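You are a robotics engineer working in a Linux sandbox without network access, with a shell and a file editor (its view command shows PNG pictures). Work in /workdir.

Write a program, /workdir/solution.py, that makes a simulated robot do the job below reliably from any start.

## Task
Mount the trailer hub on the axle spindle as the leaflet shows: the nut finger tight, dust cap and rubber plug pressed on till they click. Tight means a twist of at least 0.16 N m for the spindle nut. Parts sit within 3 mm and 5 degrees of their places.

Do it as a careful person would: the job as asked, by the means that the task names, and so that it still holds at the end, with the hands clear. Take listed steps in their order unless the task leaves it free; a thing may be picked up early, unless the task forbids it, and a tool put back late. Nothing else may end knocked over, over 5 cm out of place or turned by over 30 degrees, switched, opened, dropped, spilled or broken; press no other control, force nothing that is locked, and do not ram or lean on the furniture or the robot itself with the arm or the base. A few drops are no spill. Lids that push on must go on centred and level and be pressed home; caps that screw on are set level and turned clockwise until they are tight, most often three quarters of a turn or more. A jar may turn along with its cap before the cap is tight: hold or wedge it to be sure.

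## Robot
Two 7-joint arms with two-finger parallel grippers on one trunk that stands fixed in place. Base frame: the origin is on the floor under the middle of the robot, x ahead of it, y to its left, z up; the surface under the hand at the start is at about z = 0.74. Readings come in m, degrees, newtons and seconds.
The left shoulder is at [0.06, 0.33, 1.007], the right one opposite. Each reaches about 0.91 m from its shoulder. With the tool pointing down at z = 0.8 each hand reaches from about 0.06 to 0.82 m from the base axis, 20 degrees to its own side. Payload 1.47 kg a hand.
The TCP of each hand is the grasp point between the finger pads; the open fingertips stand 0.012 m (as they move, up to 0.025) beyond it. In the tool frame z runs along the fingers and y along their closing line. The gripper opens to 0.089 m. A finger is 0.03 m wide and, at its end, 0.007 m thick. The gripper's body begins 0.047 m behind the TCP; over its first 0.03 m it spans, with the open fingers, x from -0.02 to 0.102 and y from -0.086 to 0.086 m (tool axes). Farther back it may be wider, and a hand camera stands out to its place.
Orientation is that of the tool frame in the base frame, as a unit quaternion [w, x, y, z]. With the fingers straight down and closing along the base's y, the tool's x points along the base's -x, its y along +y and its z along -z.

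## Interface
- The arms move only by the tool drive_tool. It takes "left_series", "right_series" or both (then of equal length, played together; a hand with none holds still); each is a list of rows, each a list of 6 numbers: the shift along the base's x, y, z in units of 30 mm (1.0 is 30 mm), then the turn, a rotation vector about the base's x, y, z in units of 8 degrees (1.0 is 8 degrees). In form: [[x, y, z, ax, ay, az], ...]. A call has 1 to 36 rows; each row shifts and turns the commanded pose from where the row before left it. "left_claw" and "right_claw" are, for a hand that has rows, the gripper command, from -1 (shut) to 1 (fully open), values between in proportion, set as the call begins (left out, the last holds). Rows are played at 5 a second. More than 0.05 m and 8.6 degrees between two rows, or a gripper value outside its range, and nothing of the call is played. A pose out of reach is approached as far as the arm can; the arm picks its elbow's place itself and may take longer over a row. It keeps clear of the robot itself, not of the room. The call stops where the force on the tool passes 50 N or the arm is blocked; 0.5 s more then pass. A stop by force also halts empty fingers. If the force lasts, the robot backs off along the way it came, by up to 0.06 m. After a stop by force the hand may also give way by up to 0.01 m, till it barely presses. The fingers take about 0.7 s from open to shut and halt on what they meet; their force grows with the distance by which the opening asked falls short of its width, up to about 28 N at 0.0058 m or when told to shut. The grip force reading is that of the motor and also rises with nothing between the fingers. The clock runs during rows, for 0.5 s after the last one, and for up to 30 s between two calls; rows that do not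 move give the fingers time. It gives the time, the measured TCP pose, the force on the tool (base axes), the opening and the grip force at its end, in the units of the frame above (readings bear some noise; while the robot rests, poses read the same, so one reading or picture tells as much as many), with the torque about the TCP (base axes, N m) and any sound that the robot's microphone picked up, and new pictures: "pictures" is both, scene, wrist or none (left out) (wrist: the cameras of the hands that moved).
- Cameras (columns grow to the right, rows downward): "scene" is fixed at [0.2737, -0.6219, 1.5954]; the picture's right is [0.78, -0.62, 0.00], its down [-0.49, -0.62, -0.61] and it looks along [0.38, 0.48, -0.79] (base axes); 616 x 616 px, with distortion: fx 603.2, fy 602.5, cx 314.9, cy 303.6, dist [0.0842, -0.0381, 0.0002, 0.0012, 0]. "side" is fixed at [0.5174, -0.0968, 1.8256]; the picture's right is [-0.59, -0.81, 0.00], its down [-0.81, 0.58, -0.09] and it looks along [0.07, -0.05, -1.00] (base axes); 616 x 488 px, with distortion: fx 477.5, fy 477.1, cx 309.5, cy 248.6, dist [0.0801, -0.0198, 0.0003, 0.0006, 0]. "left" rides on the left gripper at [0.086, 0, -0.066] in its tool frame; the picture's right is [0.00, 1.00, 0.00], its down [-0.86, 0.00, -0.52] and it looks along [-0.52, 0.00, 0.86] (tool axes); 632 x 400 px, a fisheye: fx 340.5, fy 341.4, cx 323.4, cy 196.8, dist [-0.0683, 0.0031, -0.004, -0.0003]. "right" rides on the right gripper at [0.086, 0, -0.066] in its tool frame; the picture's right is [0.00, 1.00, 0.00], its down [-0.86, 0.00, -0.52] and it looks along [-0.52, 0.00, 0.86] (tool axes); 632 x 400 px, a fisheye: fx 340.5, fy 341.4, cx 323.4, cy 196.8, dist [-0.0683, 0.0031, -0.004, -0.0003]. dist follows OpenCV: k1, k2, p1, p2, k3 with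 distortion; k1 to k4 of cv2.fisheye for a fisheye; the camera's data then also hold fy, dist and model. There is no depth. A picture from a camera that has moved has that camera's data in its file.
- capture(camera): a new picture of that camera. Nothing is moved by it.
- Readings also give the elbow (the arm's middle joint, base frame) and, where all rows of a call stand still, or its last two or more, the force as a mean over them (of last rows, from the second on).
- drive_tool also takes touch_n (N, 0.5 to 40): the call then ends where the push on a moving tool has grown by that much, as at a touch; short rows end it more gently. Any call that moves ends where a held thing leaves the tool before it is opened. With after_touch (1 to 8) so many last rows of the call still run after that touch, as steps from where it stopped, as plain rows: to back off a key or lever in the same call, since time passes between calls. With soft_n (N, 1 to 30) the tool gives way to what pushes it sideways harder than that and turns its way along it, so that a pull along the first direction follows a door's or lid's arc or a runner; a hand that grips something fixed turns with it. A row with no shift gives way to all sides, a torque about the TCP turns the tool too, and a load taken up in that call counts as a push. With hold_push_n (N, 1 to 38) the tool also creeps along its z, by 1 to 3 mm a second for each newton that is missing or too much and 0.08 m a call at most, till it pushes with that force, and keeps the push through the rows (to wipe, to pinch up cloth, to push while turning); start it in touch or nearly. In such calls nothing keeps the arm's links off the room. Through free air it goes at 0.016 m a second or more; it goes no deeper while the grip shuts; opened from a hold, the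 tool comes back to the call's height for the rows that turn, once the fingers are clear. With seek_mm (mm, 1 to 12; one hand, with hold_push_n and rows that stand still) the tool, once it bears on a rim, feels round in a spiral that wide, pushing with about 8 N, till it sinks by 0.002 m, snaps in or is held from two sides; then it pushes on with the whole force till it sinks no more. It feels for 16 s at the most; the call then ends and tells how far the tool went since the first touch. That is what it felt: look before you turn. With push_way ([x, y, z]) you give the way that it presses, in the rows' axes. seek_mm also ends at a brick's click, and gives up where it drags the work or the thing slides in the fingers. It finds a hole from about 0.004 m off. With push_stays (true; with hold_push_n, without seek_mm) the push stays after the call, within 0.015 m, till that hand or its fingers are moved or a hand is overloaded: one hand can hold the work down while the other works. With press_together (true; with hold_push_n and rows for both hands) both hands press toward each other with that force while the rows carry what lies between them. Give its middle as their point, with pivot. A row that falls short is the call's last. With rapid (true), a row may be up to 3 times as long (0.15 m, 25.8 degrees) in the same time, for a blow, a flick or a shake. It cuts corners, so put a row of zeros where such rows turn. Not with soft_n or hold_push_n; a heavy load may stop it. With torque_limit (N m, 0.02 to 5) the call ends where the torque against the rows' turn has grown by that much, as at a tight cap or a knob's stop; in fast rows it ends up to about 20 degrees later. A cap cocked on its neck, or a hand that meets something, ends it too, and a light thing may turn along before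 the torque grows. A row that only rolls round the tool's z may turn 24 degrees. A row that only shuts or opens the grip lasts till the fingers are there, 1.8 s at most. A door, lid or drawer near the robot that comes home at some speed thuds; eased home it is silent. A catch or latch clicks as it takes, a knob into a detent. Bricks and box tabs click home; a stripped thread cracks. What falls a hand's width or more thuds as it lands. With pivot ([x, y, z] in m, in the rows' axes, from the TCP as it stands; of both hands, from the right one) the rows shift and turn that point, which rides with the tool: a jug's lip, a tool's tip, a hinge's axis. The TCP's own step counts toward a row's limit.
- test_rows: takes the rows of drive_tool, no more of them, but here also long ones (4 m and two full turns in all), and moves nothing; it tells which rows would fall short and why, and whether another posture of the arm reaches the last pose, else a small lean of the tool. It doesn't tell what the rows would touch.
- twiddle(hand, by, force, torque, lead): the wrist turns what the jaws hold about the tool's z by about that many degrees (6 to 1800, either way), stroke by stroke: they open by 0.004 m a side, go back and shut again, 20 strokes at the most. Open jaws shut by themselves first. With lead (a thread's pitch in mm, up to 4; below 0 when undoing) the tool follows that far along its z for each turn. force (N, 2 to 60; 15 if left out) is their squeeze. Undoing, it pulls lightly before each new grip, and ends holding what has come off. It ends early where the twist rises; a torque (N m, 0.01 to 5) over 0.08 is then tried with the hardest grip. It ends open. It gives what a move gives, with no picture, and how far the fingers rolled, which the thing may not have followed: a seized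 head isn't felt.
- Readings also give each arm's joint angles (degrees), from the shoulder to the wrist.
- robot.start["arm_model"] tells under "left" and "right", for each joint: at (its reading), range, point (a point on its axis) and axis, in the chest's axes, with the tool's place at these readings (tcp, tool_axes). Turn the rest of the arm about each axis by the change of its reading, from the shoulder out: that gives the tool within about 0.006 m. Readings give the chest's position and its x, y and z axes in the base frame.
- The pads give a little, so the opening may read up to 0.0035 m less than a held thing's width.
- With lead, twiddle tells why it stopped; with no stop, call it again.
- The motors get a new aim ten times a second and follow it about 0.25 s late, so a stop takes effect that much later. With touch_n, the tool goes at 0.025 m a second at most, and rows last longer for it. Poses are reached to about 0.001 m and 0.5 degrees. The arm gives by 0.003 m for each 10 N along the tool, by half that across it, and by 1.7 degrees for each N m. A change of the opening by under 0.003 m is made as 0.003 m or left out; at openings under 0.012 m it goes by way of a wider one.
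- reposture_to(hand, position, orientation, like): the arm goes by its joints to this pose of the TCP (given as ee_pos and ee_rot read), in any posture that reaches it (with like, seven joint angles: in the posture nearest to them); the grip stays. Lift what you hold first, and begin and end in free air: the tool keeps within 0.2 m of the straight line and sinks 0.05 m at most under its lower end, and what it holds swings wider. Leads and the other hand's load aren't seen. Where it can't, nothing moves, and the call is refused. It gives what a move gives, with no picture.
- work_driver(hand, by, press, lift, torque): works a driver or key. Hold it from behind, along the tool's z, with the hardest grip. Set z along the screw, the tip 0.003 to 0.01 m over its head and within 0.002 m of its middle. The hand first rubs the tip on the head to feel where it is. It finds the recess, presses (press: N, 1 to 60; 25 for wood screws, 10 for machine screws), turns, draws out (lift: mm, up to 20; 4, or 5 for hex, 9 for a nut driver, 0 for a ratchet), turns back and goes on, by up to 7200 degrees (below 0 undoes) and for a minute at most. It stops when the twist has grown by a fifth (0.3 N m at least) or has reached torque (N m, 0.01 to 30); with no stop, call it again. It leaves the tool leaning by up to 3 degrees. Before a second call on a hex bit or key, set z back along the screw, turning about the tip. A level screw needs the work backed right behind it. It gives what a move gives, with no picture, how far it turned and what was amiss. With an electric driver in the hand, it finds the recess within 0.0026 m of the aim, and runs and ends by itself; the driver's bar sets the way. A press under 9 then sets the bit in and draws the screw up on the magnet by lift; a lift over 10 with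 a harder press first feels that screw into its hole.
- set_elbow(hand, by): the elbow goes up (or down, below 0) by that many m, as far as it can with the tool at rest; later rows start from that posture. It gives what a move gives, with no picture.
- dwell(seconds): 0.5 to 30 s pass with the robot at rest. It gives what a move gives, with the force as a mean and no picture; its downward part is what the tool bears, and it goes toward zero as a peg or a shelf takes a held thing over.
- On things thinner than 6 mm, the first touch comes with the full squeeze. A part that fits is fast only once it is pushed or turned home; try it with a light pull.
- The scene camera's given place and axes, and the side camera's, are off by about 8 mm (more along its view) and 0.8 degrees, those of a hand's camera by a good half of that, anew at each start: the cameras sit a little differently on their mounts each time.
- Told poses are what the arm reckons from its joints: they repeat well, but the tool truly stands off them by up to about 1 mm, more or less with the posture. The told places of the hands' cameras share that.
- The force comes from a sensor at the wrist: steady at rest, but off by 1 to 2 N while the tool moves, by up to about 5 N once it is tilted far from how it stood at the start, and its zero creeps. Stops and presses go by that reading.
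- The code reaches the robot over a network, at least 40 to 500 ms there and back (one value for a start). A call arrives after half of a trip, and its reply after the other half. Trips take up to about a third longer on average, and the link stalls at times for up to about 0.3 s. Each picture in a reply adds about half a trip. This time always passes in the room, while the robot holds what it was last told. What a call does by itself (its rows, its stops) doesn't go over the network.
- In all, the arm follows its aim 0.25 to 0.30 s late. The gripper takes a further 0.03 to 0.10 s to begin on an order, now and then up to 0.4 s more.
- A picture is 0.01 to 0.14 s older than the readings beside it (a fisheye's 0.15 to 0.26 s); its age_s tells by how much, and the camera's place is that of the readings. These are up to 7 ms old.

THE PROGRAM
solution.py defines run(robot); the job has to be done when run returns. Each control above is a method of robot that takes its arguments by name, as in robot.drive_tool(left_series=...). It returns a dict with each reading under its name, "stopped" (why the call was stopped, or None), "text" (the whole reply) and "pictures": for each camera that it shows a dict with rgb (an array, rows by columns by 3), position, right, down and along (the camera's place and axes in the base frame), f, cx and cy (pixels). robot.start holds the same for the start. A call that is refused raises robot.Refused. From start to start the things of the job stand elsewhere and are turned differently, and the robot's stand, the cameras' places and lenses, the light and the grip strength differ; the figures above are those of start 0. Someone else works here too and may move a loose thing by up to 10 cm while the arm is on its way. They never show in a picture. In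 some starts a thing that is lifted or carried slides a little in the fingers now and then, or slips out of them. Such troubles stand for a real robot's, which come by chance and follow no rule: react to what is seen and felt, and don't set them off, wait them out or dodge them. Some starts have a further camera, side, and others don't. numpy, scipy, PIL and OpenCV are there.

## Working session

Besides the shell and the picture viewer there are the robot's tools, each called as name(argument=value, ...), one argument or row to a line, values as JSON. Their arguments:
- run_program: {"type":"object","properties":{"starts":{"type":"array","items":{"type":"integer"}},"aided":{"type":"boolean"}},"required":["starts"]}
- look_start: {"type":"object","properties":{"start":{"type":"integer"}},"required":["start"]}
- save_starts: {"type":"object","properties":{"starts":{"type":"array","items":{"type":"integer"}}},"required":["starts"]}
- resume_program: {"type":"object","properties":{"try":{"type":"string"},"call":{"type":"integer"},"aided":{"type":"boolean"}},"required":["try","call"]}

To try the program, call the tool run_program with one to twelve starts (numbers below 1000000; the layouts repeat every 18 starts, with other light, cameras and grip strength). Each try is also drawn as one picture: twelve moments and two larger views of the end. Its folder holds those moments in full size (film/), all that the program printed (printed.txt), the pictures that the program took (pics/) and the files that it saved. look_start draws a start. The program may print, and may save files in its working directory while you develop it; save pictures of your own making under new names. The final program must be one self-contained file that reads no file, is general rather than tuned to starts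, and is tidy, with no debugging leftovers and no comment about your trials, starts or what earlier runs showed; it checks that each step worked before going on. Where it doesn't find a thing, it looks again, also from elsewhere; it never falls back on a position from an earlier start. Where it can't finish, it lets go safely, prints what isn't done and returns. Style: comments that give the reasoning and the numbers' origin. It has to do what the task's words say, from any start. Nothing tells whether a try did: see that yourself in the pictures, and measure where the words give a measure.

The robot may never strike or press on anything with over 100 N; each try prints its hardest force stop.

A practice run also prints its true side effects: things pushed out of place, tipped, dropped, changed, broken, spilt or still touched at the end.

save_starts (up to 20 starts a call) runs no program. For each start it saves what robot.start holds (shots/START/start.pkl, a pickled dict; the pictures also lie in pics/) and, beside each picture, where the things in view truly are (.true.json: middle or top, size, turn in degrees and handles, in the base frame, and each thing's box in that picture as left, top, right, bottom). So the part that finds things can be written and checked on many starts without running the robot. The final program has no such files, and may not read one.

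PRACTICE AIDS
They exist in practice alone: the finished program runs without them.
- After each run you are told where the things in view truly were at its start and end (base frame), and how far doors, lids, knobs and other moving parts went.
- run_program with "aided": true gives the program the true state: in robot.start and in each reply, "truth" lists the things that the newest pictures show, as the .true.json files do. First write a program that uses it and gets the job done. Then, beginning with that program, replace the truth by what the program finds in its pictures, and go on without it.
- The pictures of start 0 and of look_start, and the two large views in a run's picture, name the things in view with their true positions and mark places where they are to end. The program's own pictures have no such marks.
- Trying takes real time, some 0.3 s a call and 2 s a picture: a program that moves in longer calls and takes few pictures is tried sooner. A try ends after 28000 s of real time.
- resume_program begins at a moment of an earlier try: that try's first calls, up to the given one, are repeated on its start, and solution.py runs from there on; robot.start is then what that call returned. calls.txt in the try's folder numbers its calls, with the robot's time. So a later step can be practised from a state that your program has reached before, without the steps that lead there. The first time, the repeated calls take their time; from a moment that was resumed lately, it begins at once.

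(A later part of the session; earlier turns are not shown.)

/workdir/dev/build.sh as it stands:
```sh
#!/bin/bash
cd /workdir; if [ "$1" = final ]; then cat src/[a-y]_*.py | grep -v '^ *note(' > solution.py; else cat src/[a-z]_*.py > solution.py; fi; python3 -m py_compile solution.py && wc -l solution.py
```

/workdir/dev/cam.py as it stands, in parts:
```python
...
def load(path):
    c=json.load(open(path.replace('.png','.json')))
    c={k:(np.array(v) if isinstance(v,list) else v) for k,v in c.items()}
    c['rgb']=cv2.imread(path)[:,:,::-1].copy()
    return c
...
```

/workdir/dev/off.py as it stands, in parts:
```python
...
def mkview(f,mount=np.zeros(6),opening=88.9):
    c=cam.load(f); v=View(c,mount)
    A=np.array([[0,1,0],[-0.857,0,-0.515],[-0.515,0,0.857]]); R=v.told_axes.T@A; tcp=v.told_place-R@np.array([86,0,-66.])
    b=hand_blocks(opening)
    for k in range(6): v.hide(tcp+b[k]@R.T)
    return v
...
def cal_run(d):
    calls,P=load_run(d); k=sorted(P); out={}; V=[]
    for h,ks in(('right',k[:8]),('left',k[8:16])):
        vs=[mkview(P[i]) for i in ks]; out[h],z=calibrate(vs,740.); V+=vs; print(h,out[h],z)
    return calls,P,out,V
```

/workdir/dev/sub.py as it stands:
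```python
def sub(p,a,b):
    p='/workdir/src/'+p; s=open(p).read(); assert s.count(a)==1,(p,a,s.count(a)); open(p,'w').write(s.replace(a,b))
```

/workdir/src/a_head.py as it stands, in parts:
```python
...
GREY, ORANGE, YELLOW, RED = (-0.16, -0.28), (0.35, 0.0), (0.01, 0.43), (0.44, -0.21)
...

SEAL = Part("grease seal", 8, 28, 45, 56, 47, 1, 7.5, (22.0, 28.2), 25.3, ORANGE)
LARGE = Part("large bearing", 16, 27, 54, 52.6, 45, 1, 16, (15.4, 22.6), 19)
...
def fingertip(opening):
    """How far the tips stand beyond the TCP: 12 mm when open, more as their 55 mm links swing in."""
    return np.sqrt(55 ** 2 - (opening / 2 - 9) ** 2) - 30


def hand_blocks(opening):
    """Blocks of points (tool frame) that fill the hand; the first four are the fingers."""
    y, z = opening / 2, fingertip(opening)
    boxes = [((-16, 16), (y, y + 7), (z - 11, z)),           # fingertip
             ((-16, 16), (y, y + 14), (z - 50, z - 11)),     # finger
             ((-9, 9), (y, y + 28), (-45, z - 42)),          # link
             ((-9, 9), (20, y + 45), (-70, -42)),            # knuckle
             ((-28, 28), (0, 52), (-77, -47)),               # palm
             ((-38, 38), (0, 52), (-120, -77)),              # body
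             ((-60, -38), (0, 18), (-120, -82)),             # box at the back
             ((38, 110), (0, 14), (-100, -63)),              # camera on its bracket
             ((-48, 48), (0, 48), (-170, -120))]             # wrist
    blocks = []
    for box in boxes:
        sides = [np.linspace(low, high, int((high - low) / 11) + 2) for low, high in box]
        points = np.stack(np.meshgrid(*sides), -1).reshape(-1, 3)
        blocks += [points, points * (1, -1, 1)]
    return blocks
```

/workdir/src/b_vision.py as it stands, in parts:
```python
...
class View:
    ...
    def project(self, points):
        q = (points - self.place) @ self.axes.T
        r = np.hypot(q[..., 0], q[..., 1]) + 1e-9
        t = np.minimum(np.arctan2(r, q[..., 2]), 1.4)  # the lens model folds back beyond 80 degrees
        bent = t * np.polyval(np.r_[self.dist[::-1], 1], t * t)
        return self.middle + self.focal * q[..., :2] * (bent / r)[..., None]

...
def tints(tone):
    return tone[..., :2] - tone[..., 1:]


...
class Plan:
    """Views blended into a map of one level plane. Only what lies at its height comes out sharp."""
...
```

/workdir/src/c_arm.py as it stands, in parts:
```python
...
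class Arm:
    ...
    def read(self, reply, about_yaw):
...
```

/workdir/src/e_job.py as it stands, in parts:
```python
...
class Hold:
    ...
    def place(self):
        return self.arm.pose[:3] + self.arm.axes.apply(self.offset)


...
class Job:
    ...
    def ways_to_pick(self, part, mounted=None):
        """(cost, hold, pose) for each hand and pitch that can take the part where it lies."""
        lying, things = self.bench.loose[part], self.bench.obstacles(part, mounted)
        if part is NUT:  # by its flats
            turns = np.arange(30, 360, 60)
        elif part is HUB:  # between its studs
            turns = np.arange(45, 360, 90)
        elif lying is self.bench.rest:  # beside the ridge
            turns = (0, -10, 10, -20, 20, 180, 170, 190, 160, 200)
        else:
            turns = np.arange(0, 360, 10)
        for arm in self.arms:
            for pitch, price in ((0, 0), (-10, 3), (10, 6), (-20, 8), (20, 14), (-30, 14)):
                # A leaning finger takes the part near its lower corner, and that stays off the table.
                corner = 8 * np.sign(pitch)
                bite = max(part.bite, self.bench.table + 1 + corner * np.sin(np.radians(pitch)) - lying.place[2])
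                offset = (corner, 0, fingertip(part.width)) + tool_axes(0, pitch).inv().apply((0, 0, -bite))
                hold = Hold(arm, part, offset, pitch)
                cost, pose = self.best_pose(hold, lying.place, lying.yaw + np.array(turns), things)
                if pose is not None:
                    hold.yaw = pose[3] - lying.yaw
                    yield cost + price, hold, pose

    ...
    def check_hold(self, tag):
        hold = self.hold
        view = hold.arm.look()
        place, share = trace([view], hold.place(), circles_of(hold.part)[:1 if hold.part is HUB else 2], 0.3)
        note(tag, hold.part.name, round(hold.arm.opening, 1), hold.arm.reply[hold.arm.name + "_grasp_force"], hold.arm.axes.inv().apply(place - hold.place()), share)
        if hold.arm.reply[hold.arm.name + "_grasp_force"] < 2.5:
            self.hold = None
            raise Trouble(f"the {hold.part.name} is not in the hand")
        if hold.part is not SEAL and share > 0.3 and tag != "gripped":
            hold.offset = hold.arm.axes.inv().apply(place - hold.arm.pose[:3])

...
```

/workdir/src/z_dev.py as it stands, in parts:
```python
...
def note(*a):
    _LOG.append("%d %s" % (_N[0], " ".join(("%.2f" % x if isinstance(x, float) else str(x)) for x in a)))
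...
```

```bash
cd /workdir && cat > /tmp/t9.py <<'E'
exec(open('/workdir/dev/off.py').read())
calls,P,M,V=cal_run('/workdir/runs/014_start120'); k=sorted(P); C={c[0]:c for c in calls}
ims=[]
for n in (54,60,99,101):
    r=C[n-1][4]; tcp=1000*np.array(r['right_ee_pos']); R=Rotation.from_quat(np.roll(r['right_ee_rot'],-1)); w=1000*r['right_grip_width']
    v=mkview(P[n],M['right']); im=cv2.resize(v.rgb[...,::-1],None,fx=3,fy=3,interpolation=cv2.INTER_CUBIC); im=(255*(im/255)**0.6).astype(np.uint8)
    t=fingertip(w)
    for s in(1,-1):
        q=np.array([[16,s*w/2,t-30],[16,s*w/2,t],[-16,s*w/2,t],[16,s*w/2,t],[16,s*(w/2+7),t],[16,s*(w/2+7),t-11]])
        cv2.polylines(im,[((v.project(tcp+R.apply(q))+0.5)*3).astype(np.int32)],False,(0,255,0),1)
    ims.append(im[600:1200,450:1400][::-1,::-1])
    print(n,w,R.as_euler('ZYX',degrees=True))
cv2.imwrite('/workdir/v/a.png',np.vstack([np.hstack(ims[:2]),np.hstack(ims[2:])]))
for c in calls[55:62]+calls[94:104]: print(c[0],c[1],c[3].get('right_claw'),c[4].get('right_ee_pos'),c[4].get('right_grip_width'),c[4].get('right_grasp_force'),c[4].get('right_contact_force'),[(t['centre'],t['tilt'],t['size']) for t in c[4].get('truth',[]) if t['name']=='grease seal'])
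E
python3 /tmp/t9.py; grep -n -i "seal\|^sq" runs/005_start0/printed.txt | cut -c1-160 | head -20
```

```text
right [ 3.49  4.56 -1.08 -0.57  0.14 -0.04] 738.792004095139
left [ 3.74  3.84 -1.16  0.13 -0.01  0.06] 739.4782213854886
54 73.89999999999999 [  10.21   -0.02 -179.77]
60 47.9 [ 10.1   -0.11 179.99]
99 44.900000000000006 [ 10.44  -0.1  179.88]
101 44.6 [  9.87   0.35 179.92]
56 drive_tool None [0.5777, -0.2361, 0.7788] 0.0739 0.2 [0.1, 0.2, 0.1] [([0.578, -0.236, 0.744], 0, [0.056, 0.056, 0.008])]
57 drive_tool None [0.5777, -0.2353, 0.7751] 0.0739 0.1 [-0.1, 0.3, -0.1] [([0.578, -0.236, 0.744], 0, [0.056, 0.056, 0.008])]
58 drive_tool None [0.5778, -0.2349, 0.7623] 0.0739 0.0 [0.1, 0.2, 0.3] [([0.578, -0.236, 0.744], 0, [0.056, 0.056, 0.008])]
59 drive_tool 0.05736782902137216 [0.5786, -0.2357, 0.7642] 0.0479 2.3 [-0.1, -1.0, 3.1] [([0.578, -0.234, 0.744], 0, [0.056, 0.056, 0.008])]
60 capture None None None None None [([0.578, -0.234, 0.744], 0, [0.056, 0.056, 0.008])]
61 drive_tool 0.30258717660292445 [0.5775, -0.2351, 0.7625] 0.0578 0.0 [-0.3, 0.7, 1.3] [([0.578, -0.234, 0.744], 0, [0.056, 0.056, 0.008])]
62 drive_tool None [0.5774, -0.2361, 0.9286] 0.0578 0.0 [0.0, 0.2, 0.3] [([0.578, -0.234, 0.744], 0, [0.056, 0.056, 0.008])]
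95 drive_tool None [0.5769, -0.231, 0.779] 0.0739 0.0 [0.0, 0.2, 0.1] [([0.578, -0.231, 0.744], 0, [0.056, 0.056, 0.008])]
96 drive_tool None [0.5785, -0.2312, 0.777] 0.0739 0.1 [-0.1, 0.2, 0.1] [([0.578, -0.231, 0.744], 0, [0.056, 0.056, 0.008])]
97 drive_tool None [0.5783, -0.2311, 0.763] 0.0739 0.1 [-0.1, 0.2, -0.2] [([0.578, -0.231, 0.744], 0, [0.056, 0.056, 0.008])]
98 drive_tool 0.05736782902137216 [0.5792, -0.2308, 0.7644] 0.0449 3.1 [-0.8, -0.6, 4.5] [([0.578, -0.229, 0.744], 0, [0.056, 0.056, 0.008])]
99 capture None None None None None [([0.578, -0.229, 0.744], 0, [0.056, 0.056, 0.008])]
100 drive_tool None [0.5768, -0.2321, 0.9258] 0.0446 1.7 [0.0, 0.1, -0.3] [([0.576, -0.23, 0.905], 0, [0.056, 0.056, 0.008])]
101 capture None None None None None [([0.576, -0.23, 0.905], 0, [0.056, 0.056, 0.008])]
102 drive_tool 0.22834645669291342 [0.5768, -0.2321, 0.9257] 0.0545 0.1 [0.0, 0.1, -0.1] [([0.595, -0.257, 0.75], 168, [0.056, 0.056, 0.008])]
103 drive_tool None [0.5769, -0.2318, 0.9282] 0.0545 0.0 [0.1, 0.1, 0.0] []
104 capture None None None None None []
4:pre grease seal t 8.9 r [0.5524, -0.4343, 0.7624] F [-0.1, 0.0, -0.3] M [0.0, -0.01, 0.0] w 0.072 0.0 None | 
5:grip grease seal t 11.8 r [0.5523, -0.4349, 0.7649] F [-3.9, 0.6, 7.4] M [0.01, -0.04, -0.01] w 0.0284 25.9 None | 
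```

View /workdir/v/a.png

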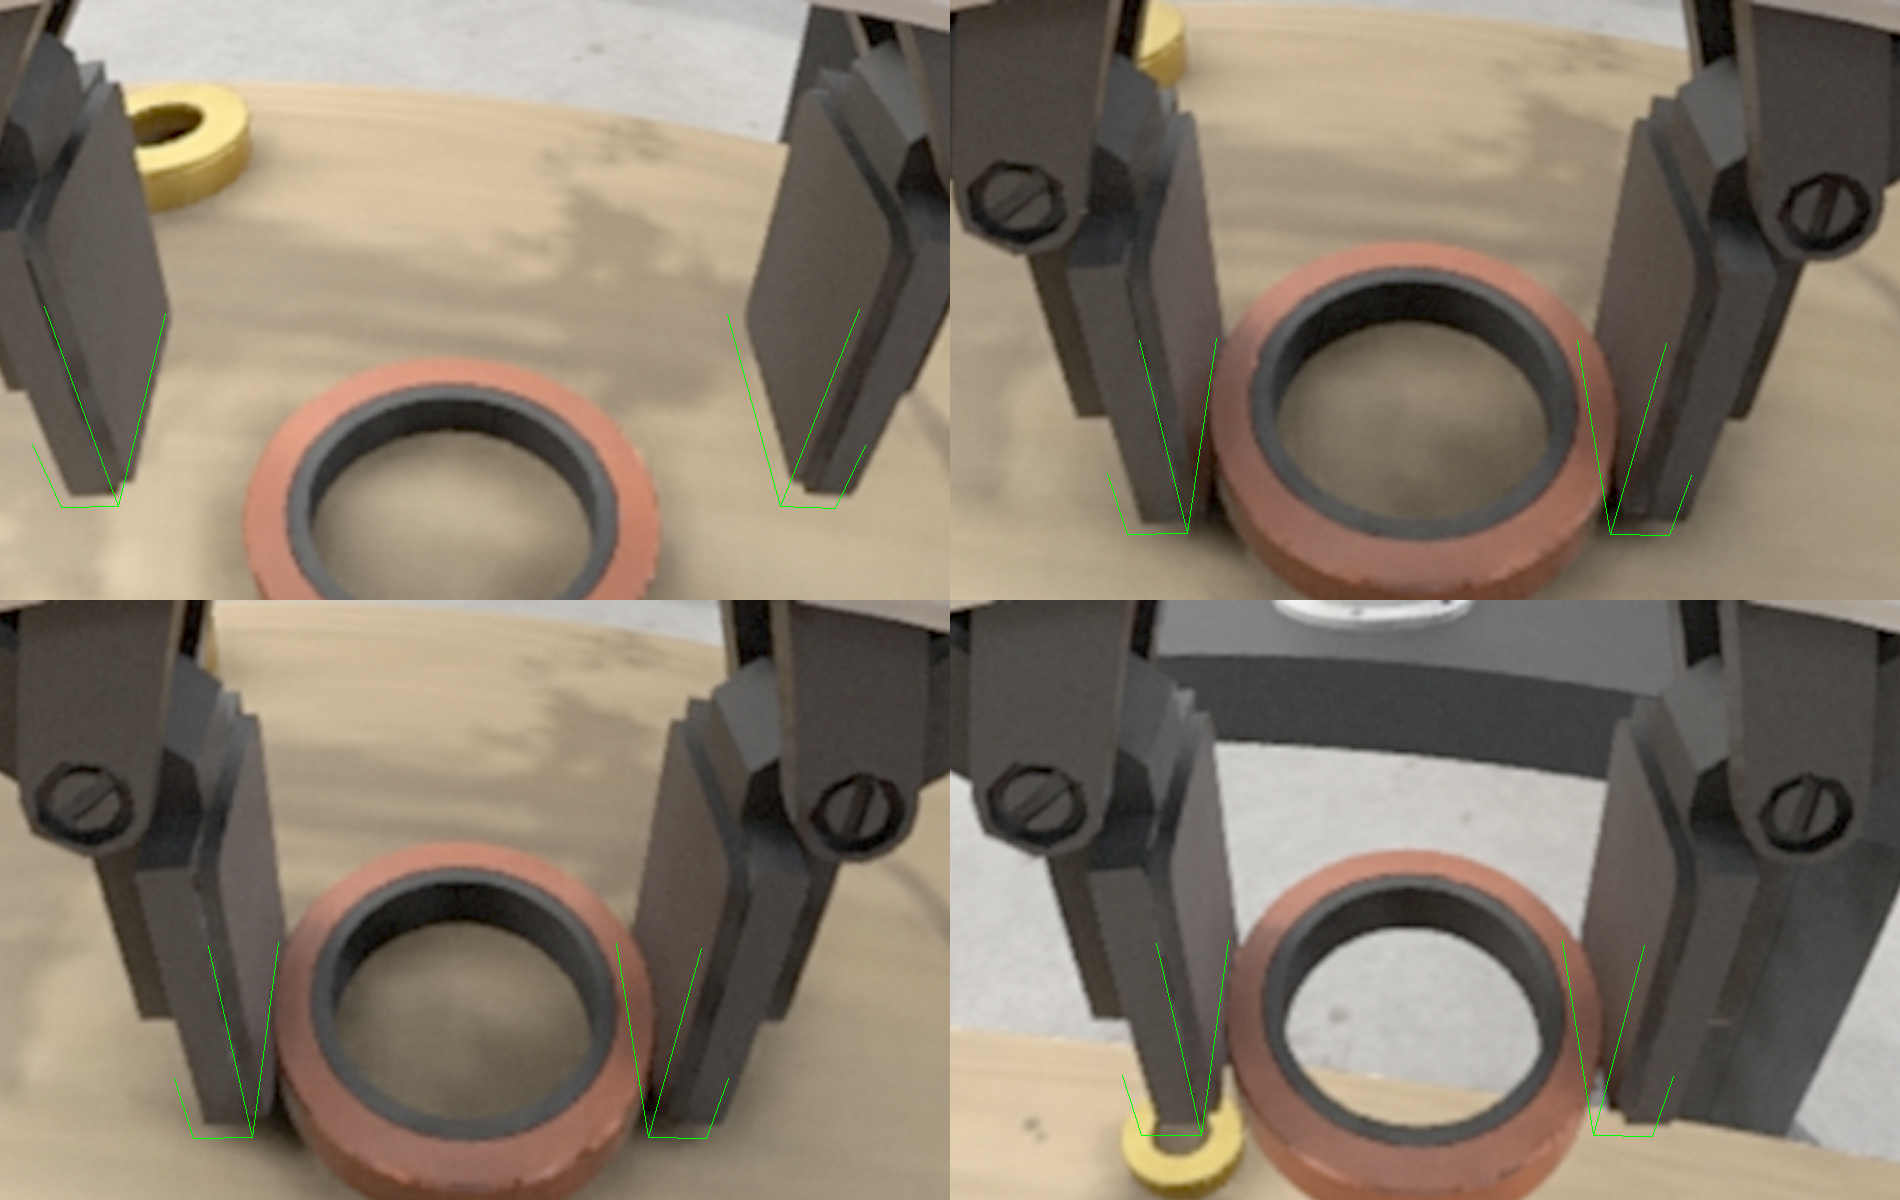

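```bash
cd /workdir && python3 - <<'E'
import sys; sys.path.insert(0,'/workdir/dev')
from sub import sub
sub('a_head.py','45, 56, 47,','45, 56, 45,')
sub('a_head.py','((-16, 16), (y, y + 7)','((-15, 15), (y, y + 7)')
sub('a_head.py','((-16, 16), (y, y + 14)','((-15, 15), (y, y + 14)')
sub('e_job.py','fingertip(part.width)) +','fingertip(part.squeeze)) +')
sub('e_job.py','''        if hold.arm.reply[hold.arm.name + "_grasp_force"] < 2.5:
''','''        if hold.part is SEAL:
            plan = Plan([view], hold.place(), 24, hold.place()[2] + SEAL.face)
            there = np.mean(np.linalg.norm(tints(plan.tone) - ORANGE, axis=-1) < 0.2)
            note("orange", there)
        if (there < 0.1) if hold.part is SEAL else (hold.arm.reply[hold.arm.name + "_grasp_force"] < 4):
''')
E
dev/build.sh
```

```text
996 solution.py
```

run_program(
  starts=[120],
  aided=true,
)

```text
start 120: the program ran to its end; ended at 700 s after 338 calls; force stops 0; side effects: none; picture: runs/015_start120/film.png
truly, at the start (base frame, m): grease seal middle [0.578, -0.236, 0.744], turned 68.0 degrees; large bearing middle [0.615, -0.061, 0.748], turned -70.0 degrees; trailer hub middle [0.804, 0.06, 0.778], turned 94.0 degrees; small bearing middle [0.583, -0.496, 0.747], turned -121.0 degrees; thrust washer middle [0.619, -0.381, 0.762], turned -83.0 degrees; nut retainer middle [0.492, -0.31, 0.745], turned -93.0 degrees; spindle nut middle [0.533, 0.065, 0.747], turned -129.0 degrees; dust cap middle [0.733, -0.47, 0.76], turned 120.0 degrees; grease plug middle [0.666, 0.257, 0.746], turned -35.0 degrees
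truly, at the end (base frame, m): 
Not done: the right arm was stopped: stopped in row 8 (right hand): the held thing left the tool; the commanded pose is now the measured one
338 calls; ['337 TROUBLE the right arm was stopped: stopped in row 8 (right hand): the held thing left the tool; the comman']
```

```bash
cd /workdir && cat runs/015_start120/log.txt | cut -c1-220 | head -150
```

```text
43 spindle right [ 710.75 -180.75  739.09] [ 709.92 -180.53  738.88] 0.72
49 felt 740.94
49 choose grease seal right [ 577.5  -235.5   763.41 -170.      0.  ] True
54 traced [ 578.   -236.    739.09] [ 577.8  -235.84  739.29] 0.89
60 gripped grease seal 45.50 2.60 [ 1.07 -5.18 -0.04] 0.33
60 orange 0.23
62 lifted grease seal 45.50 1.70 [ 1.01 -5.31 -0.04] 0.30
62 orange 0.22
64 over grease seal 45.50 1.60 [ 0.34 -4.89 -0.03] 0.23
64 orange 0.23
67 settled [  0.65  -0.06 151.14]
68 lowered False [-0.05 -0.06 79.04] [0.1 0.4 0.2]
73 choose large bearing right [ 615.5   -60.5   763.41 -190.      0.  ] True
77 traced [617.   -60.   739.09] [616.63 -60.6  740.97] 0.83
83 gripped large bearing 52.10 22.20 [ 0.49 -1.67 -0.  ] 0.88
85 lifted large bearing 52.10 22.00 [ 0.2  -1.48 -0.01] 0.80
87 over large bearing 52.10 21.60 [ 0.3   0.53 -0.01] 0.84
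90 settled [ -0.67  -0.37 151.25]
91 lowered False [-0.42 -0.57 81.65] [-0.1  0.1 -1.1]
96 choose hub left [800.77  59.55 813.28 179.45 -30.  ] False
102 traced [804.    59.   739.09] [804.25  58.93 740.42] 0.86
108 gripped hub 55.40 27.80 [ 0.02  1.27 -0.  ] 0.73
112 lifted hub 55.40 27.60 [-0.3   0.85 -0.18] 0.73
112 spot [611.68 -12.1  812.76 150.   -30.  ]
117 choose hub right [ 616.53  -15.54  812.41 -119.87    0.  ] True
123 traced [618.03 -16.04 739.09] [617.67 -15.   740.59] 0.80
130 gripped hub 56.10 27.90 [ 0.75 -1.73 -0.02] 0.75
132 lifted hub 56.10 27.90 [ 1.31 -1.27 -0.01] 0.77
134 over hub 56.10 27.50 [-2.99 -0.22 -0.02] 0.77
137 settled [ -0.32  -0.73 150.88]
138 lowered False [-0.63 -0.19 45.98] [ -0.4   0.4 -11.7]
143 choose small bearing right [ 582.5  -497.5   770.35 -200.      0.  ] True
147 traced [ 583.   -497.    739.09] [ 582.88 -496.7   739.53] 0.96
153 gripped small bearing 43.60 21.90 [ 0.01 -1.3  -0.02] 0.74
155 lifted small bearing 43.60 21.40 [ 0.47 -1.28 -0.03] 0.65
157 over small bearing 43.20 21.50 [ 1.18 -0.09 -0.05] 0.61
160 settled [ -0.4    0.42 151.37]
161 lowered True [  1.17  -0.79 115.89] [ 3.2 -0.3 -0.2]
172 top small bearing 0.90
173 choose washer right [ 619.  -382.   782.7 -182.     0. ] True
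177 traced [ 619.5  -381.5   760.09] [ 619.43 -381.24  760.72] 0.99
183 gripped washer 37.30 16.20 [ 0.03 -1.68 -0.02] 0.72
185 lifted washer 37.30 16.60 [ 0.9  -1.5  -0.03] 0.56
187 over washer 37.30 16.20 [-0.51 -0.1  -0.04] 0.48
190 settled [ -0.32  -0.21 154.14]
191 lowered True [ -0.17   0.08 125.24] [0.4 0.6 0.9]
202 top washer 1.00
203 choose nut right [ 534.03   64.96  768.08 -159.58    0.  ] True
207 traced [534.53  65.46 739.09] [534.71  65.86 740.72] 0.91
213 gripped nut 26.70 21.50 [ 0.11 -1.68 -0.01] 0.88
215 lifted nut 26.70 22.30 [-0.09 -1.4  -0.01] 0.88
217 over nut 26.70 21.70 [ 0.15 -0.31 -0.01] 0.83
220 settled [ -0.02  -0.07 152.01]
221 lowered True [  1.05   0.54 135.19] [0.3 0.8 0.8]
   223 [put_on<mount] fingers rolled: 720.0 / strokes: 6
223 twiddle [ 711.1  -181.7   903.9  -170.71    0.1 ] None
   224 [put_on<mount] fingers rolled: 720.0 / strokes: 6
224 twiddle [ 710.3  -181.5   903.4  -171.4     0.25] None
   225 [put_on<mount] fingers rolled: 700.0 / strokes: 7 / stopped: the twist at the wrist rose to the torque asked for
225 twiddle [ 710.7  -181.3   902.9  -166.67    0.62] the twist at the wrist rose to the torque asked for
234 top nut 0.80
235 choose nut retainer right [ 492.  -310.   765.7 -180.     0. ] True
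239 traced [ 492.5  -310.5   739.09] [ 493.23 -310.17  740.13] 0.97
245 gripped nut retainer 37.00 16.90 [ 0.97 -1.65 -0.02] 0.72
247 lifted nut retainer 37.00 16.50 [ 1.14 -1.31 -0.02] 0.62
249 over nut retainer 37.00 16.50 [ 0.64 -0.25 -0.02] 0.60
252 settled [  0.32   0.22 151.33]
253 lowered False [  0.62   0.39 131.94] [2.5 1.3 2.7]
264 top nut retainer 0.80
265 choose dust cap right [ 733.5  -471.5   779.23 -190.      0.  ] True
269 traced [ 734.   -471.    739.09] [ 733.81 -470.49  739.53] 0.88
275 gripped dust cap 56.10 16.20 [-0.47 -1.62 -0.06] 0.62
277 lifted dust cap 56.10 16.60 [-0.63 -1.72 -0.05] 0.62
279 over dust cap 56.10 16.30 [ 0.2   0.09 -0.05] 0.62
282 settled [  0.33   0.41 151.69]
283 lowered True [  0.14   0.01 116.19] [-0.4  0.5  0.5]
294 top dust cap 0.40
295 press [  0.58   0.13 182.06] [-1.1 -0.3  3.3] None
296 press [  0.38   0.23 181.96] [-0.6 -0.5  6.8] None
297 press [  0.28   0.13 181.96] [-0.6 -0.1 10.1] None
298 press [  0.38   0.03 181.86] [-2.1 -0.4 13.8] None
299 press [  0.18   0.23 181.66] [-2.5 -0.7 16.9] None
   300 [press<mount] heard: snap
300 press [ -0.42  -0.17 181.26] [-2.9 -0.9 19.3] None
303 choose rubber plug left [666.5  256.5  767.86 170.     0.  ] False
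309 traced [667.   256.   739.09] [666.77 256.07 741.02] 0.72
315 gripped rubber plug 31.40 7.90 [ 0.02  1.12 -0.01] 0.45
317 lifted rubber plug 31.40 8.30 [-0.04  1.27 -0.01] 0.43
317 spot [526.02 105.89 767.96 150.     0.  ]
322 choose rubber plug right [ 525.17  105.26  767.86 -139.91    0.  ] True
328 traced [526.67 105.76 739.09] [526.57 106.62 739.86] 0.75
334 gripped rubber plug 31.40 7.80 [-0.2  -1.68  0.  ] 0.62
336 lifted rubber plug 31.40 8.00 [-0.26 -1.43 -0.  ] 0.50
   337 [move<put_on] heard: thud / stopped in row 8 (right hand): the held thing left the tool; the commanded pose is now the measured one
337 TROUBLE the right arm was stopped: stopped in row 8 (right hand): the held thing left the tool; the commanded pose is now the measured one
```

```bash
cd /workdir && cat > dev/inhand.py <<'E'
exec(open('/workdir/dev/off.py').read())
d=sys.argv[1]; calls=pickle.load(open(d+'/calls.pkl','rb')); last=None
for n,name,who,kw,r in calls:
    if name!='capture': last=r; continue
    if 'check_hold' not in who and 'put_on' not in who[:2]: continue
    h=kw['camera']; tcp=1000*np.array(last[h+'_ee_pos']); R=Rotation.from_quat(np.roll(last[h+'_ee_rot'],-1))
    t=min(r['truth'],key=lambda t:np.linalg.norm(1000*np.array(t['centre'])-tcp))
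    print(n,who[1:3],t['name'],R.inv().apply(1000*np.array(t['centre'])-tcp).round(1),'tilt',t['tilt'],'w',last[h+'_grip_width'])
E
python3 dev/inhand.py runs/015_start120; ls runs/015_start120/film
```

```text
60 ['check_hold', 'pick'] grease seal [ 0.2 -1.6 21.3] tilt 0 w 0.0455
62 ['check_hold', 'pick'] grease seal [ 0.3 -1.6 20.3] tilt 0 w 0.0455
64 ['check_hold', 'put_on'] grease seal [-0.  -2.  21.6] tilt 0 w 0.0455
69 ['put_on', 'mount'] grease seal [ 0.9 -1.4 20. ] tilt 0 w 0.0561
71 ['put_on', 'mount'] grease seal [-0.5 -0.8 57.3] tilt 0 w 0.068
73 ['put_on', 'mount'] grease seal [ -1.1  -1.  139.6] tilt 0 w 0.068
83 ['check_hold', 'pick'] large bearing [-2.7 -0.7 17.7] tilt 0 w 0.0521
85 ['check_hold', 'pick'] large bearing [-1.9 -0.9 17.7] tilt 0 w 0.0521
87 ['check_hold', 'put_on'] large bearing [-1.4 -0.7 17.2] tilt 1 w 0.0521
92 ['put_on', 'mount'] large bearing [-2.  -1.3 17.3] tilt 1 w 0.0521
94 ['put_on', 'mount'] large bearing [ 0.  -1.9 45.8] tilt 0 w 0.0644
96 ['put_on', 'mount'] large bearing [  0.   -2.7 126.6] tilt 0 w 0.0644
108 ['check_hold', 'pick'] trailer hub [-13.8   0.4  32.6] tilt 0 w 0.0554
112 ['check_hold', 'pick'] trailer hub [-12.8   0.2  32.8] tilt 2 w 0.0554
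130 ['check_hold', 'pick'] trailer hub [-1.  -2.3 35.6] tilt 0 w 0.0561
132 ['check_hold', 'pick'] trailer hub [-0.1 -2.2 36.2] tilt 0 w 0.0561
134 ['check_hold', 'put_on'] trailer hub [-1.7 -0.9 35.4] tilt 1 w 0.0561
139 ['put_on', 'mount'] trailer hub [-2.2 -1.2 35.9] tilt 0 w 0.0561
141 ['put_on', 'mount'] trailer hub [-2.4 -1.1 34.5] tilt 0 w 0.0657
143 ['put_on', 'mount'] trailer hub [ -2.4  -1.3 103.5] tilt 0 w 0.0657
153 ['check_hold', 'pick'] small bearing [ 0.9 -1.7 22.9] tilt 0 w 0.0436
155 ['check_hold', 'pick'] small bearing [ 1.3 -1.5 23.5] tilt 0 w 0.0436
157 ['check_hold', 'put_on'] small bearing [ 0.4 -1.6 25.1] tilt 5 w 0.0432
162 ['put_on', 'mount'] small bearing [ 1.1 -1.9 25.1] tilt 5 w 0.0432
164 ['put_on', 'mount'] small bearing [ 2.5 -1.9 32.5] tilt 0 w 0.0554
166 ['put_on', 'mount'] small bearing [ 1.8 -1.8 74.4] tilt 0 w 0.0554
183 ['check_hold', 'pick'] thrust washer [-0.7 -2.3 20.4] tilt 0 w 0.0373
185 ['check_hold', 'pick'] thrust washer [-0.3 -1.6 20.8] tilt 0 w 0.0373
187 ['check_hold', 'put_on'] thrust washer [ 0.1 -1.7 20.9] tilt 0 w 0.0373
192 ['put_on', 'mount'] thrust washer [ 0.4 -1.  20.8] tilt 2 w 0.037
194 ['put_on', 'mount'] thrust washer [ 0.7 -2.5 24.2] tilt 0 w 0.0502
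196 ['put_on', 'mount'] thrust washer [ 0.8 -2.3 65. ] tilt 0 w 0.0502
213 ['check_hold', 'pick'] spindle nut [-2.1 -1.5 21.9] tilt 1 w 0.0267
215 ['check_hold', 'pick'] spindle nut [-2.1 -1.1 21.7] tilt 1 w 0.0267
217 ['check_hold', 'put_on'] spindle nut [-1.9 -1.4 22.5] tilt 1 w 0.0267
222 ['put_on', 'mount'] spindle nut [-1.5 -1.8 22.3] tilt 0 w 0.0267
226 ['put_on', 'mount'] spindle nut [-0.1 -1.6 28.9] tilt 0 w 0.0413
228 ['put_on', 'mount'] spindle nut [-0.3 -1.3 54.2] tilt 0 w 0.0413
245 ['check_hold', 'pick'] nut retainer [-0.5 -1.7 21. ] tilt 0 w 0.037
247 ['check_hold', 'pick'] nut retainer [ 0.1 -1.5 22.2] tilt 0 w 0.037
249 ['check_hold', 'put_on'] nut retainer [ 0.2 -0.9 21.4] tilt 0 w 0.037
254 ['put_on', 'mount'] nut retainer [ 0.1 -1.9 21.7] tilt 1 w 0.037
256 ['put_on', 'mount'] nut retainer [ 0.9 -2.2 19.2] tilt 0 w 0.0485
258 ['put_on', 'mount'] nut retainer [ 0.1 -2.2 50.9] tilt 0 w 0.0485
275 ['check_hold', 'pick'] dust cap [ 0.2 -1.9 18.5] tilt 0 w 0.0561
277 ['check_hold', 'pick'] dust cap [-0.3 -1.1 19.4] tilt 0 w 0.0561
279 ['check_hold', 'put_on'] dust cap [-0.5 -1.6 19.1] tilt 0 w 0.0561
284 ['put_on', 'mount'] dust cap [-0.3 -1.2 19. ] tilt 1 w 0.0561
286 ['put_on', 'mount'] dust cap [-1.3 -1.3 19. ] tilt 0 w 0.0683
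288 ['put_on', 'mount'] dust cap [-1.4 -1.5 58.5] tilt 0 w 0.0683
315 ['check_hold', 'pick'] grease plug [-1.2  0.1 22.9] tilt 0 w 0.0314
317 ['check_hold', 'pick'] grease plug [-1.3  0.6 24.1] tilt 0 w 0.0314
334 ['check_hold', 'pick'] grease plug [-0.7 -1.9 21.8] tilt 0 w 0.0314
336 ['check_hold', 'pick'] grease plug [-0.7 -1.7 22.6] tilt 0 w 0.0314
00_0s.png
01_25s.png
02_51s.png
03_95s.png
04_122s.png
05_160s.png
06_189s.png
07_242s.png
08_300s.png
09_373s.png
10_569s.png
11_700s.png
```

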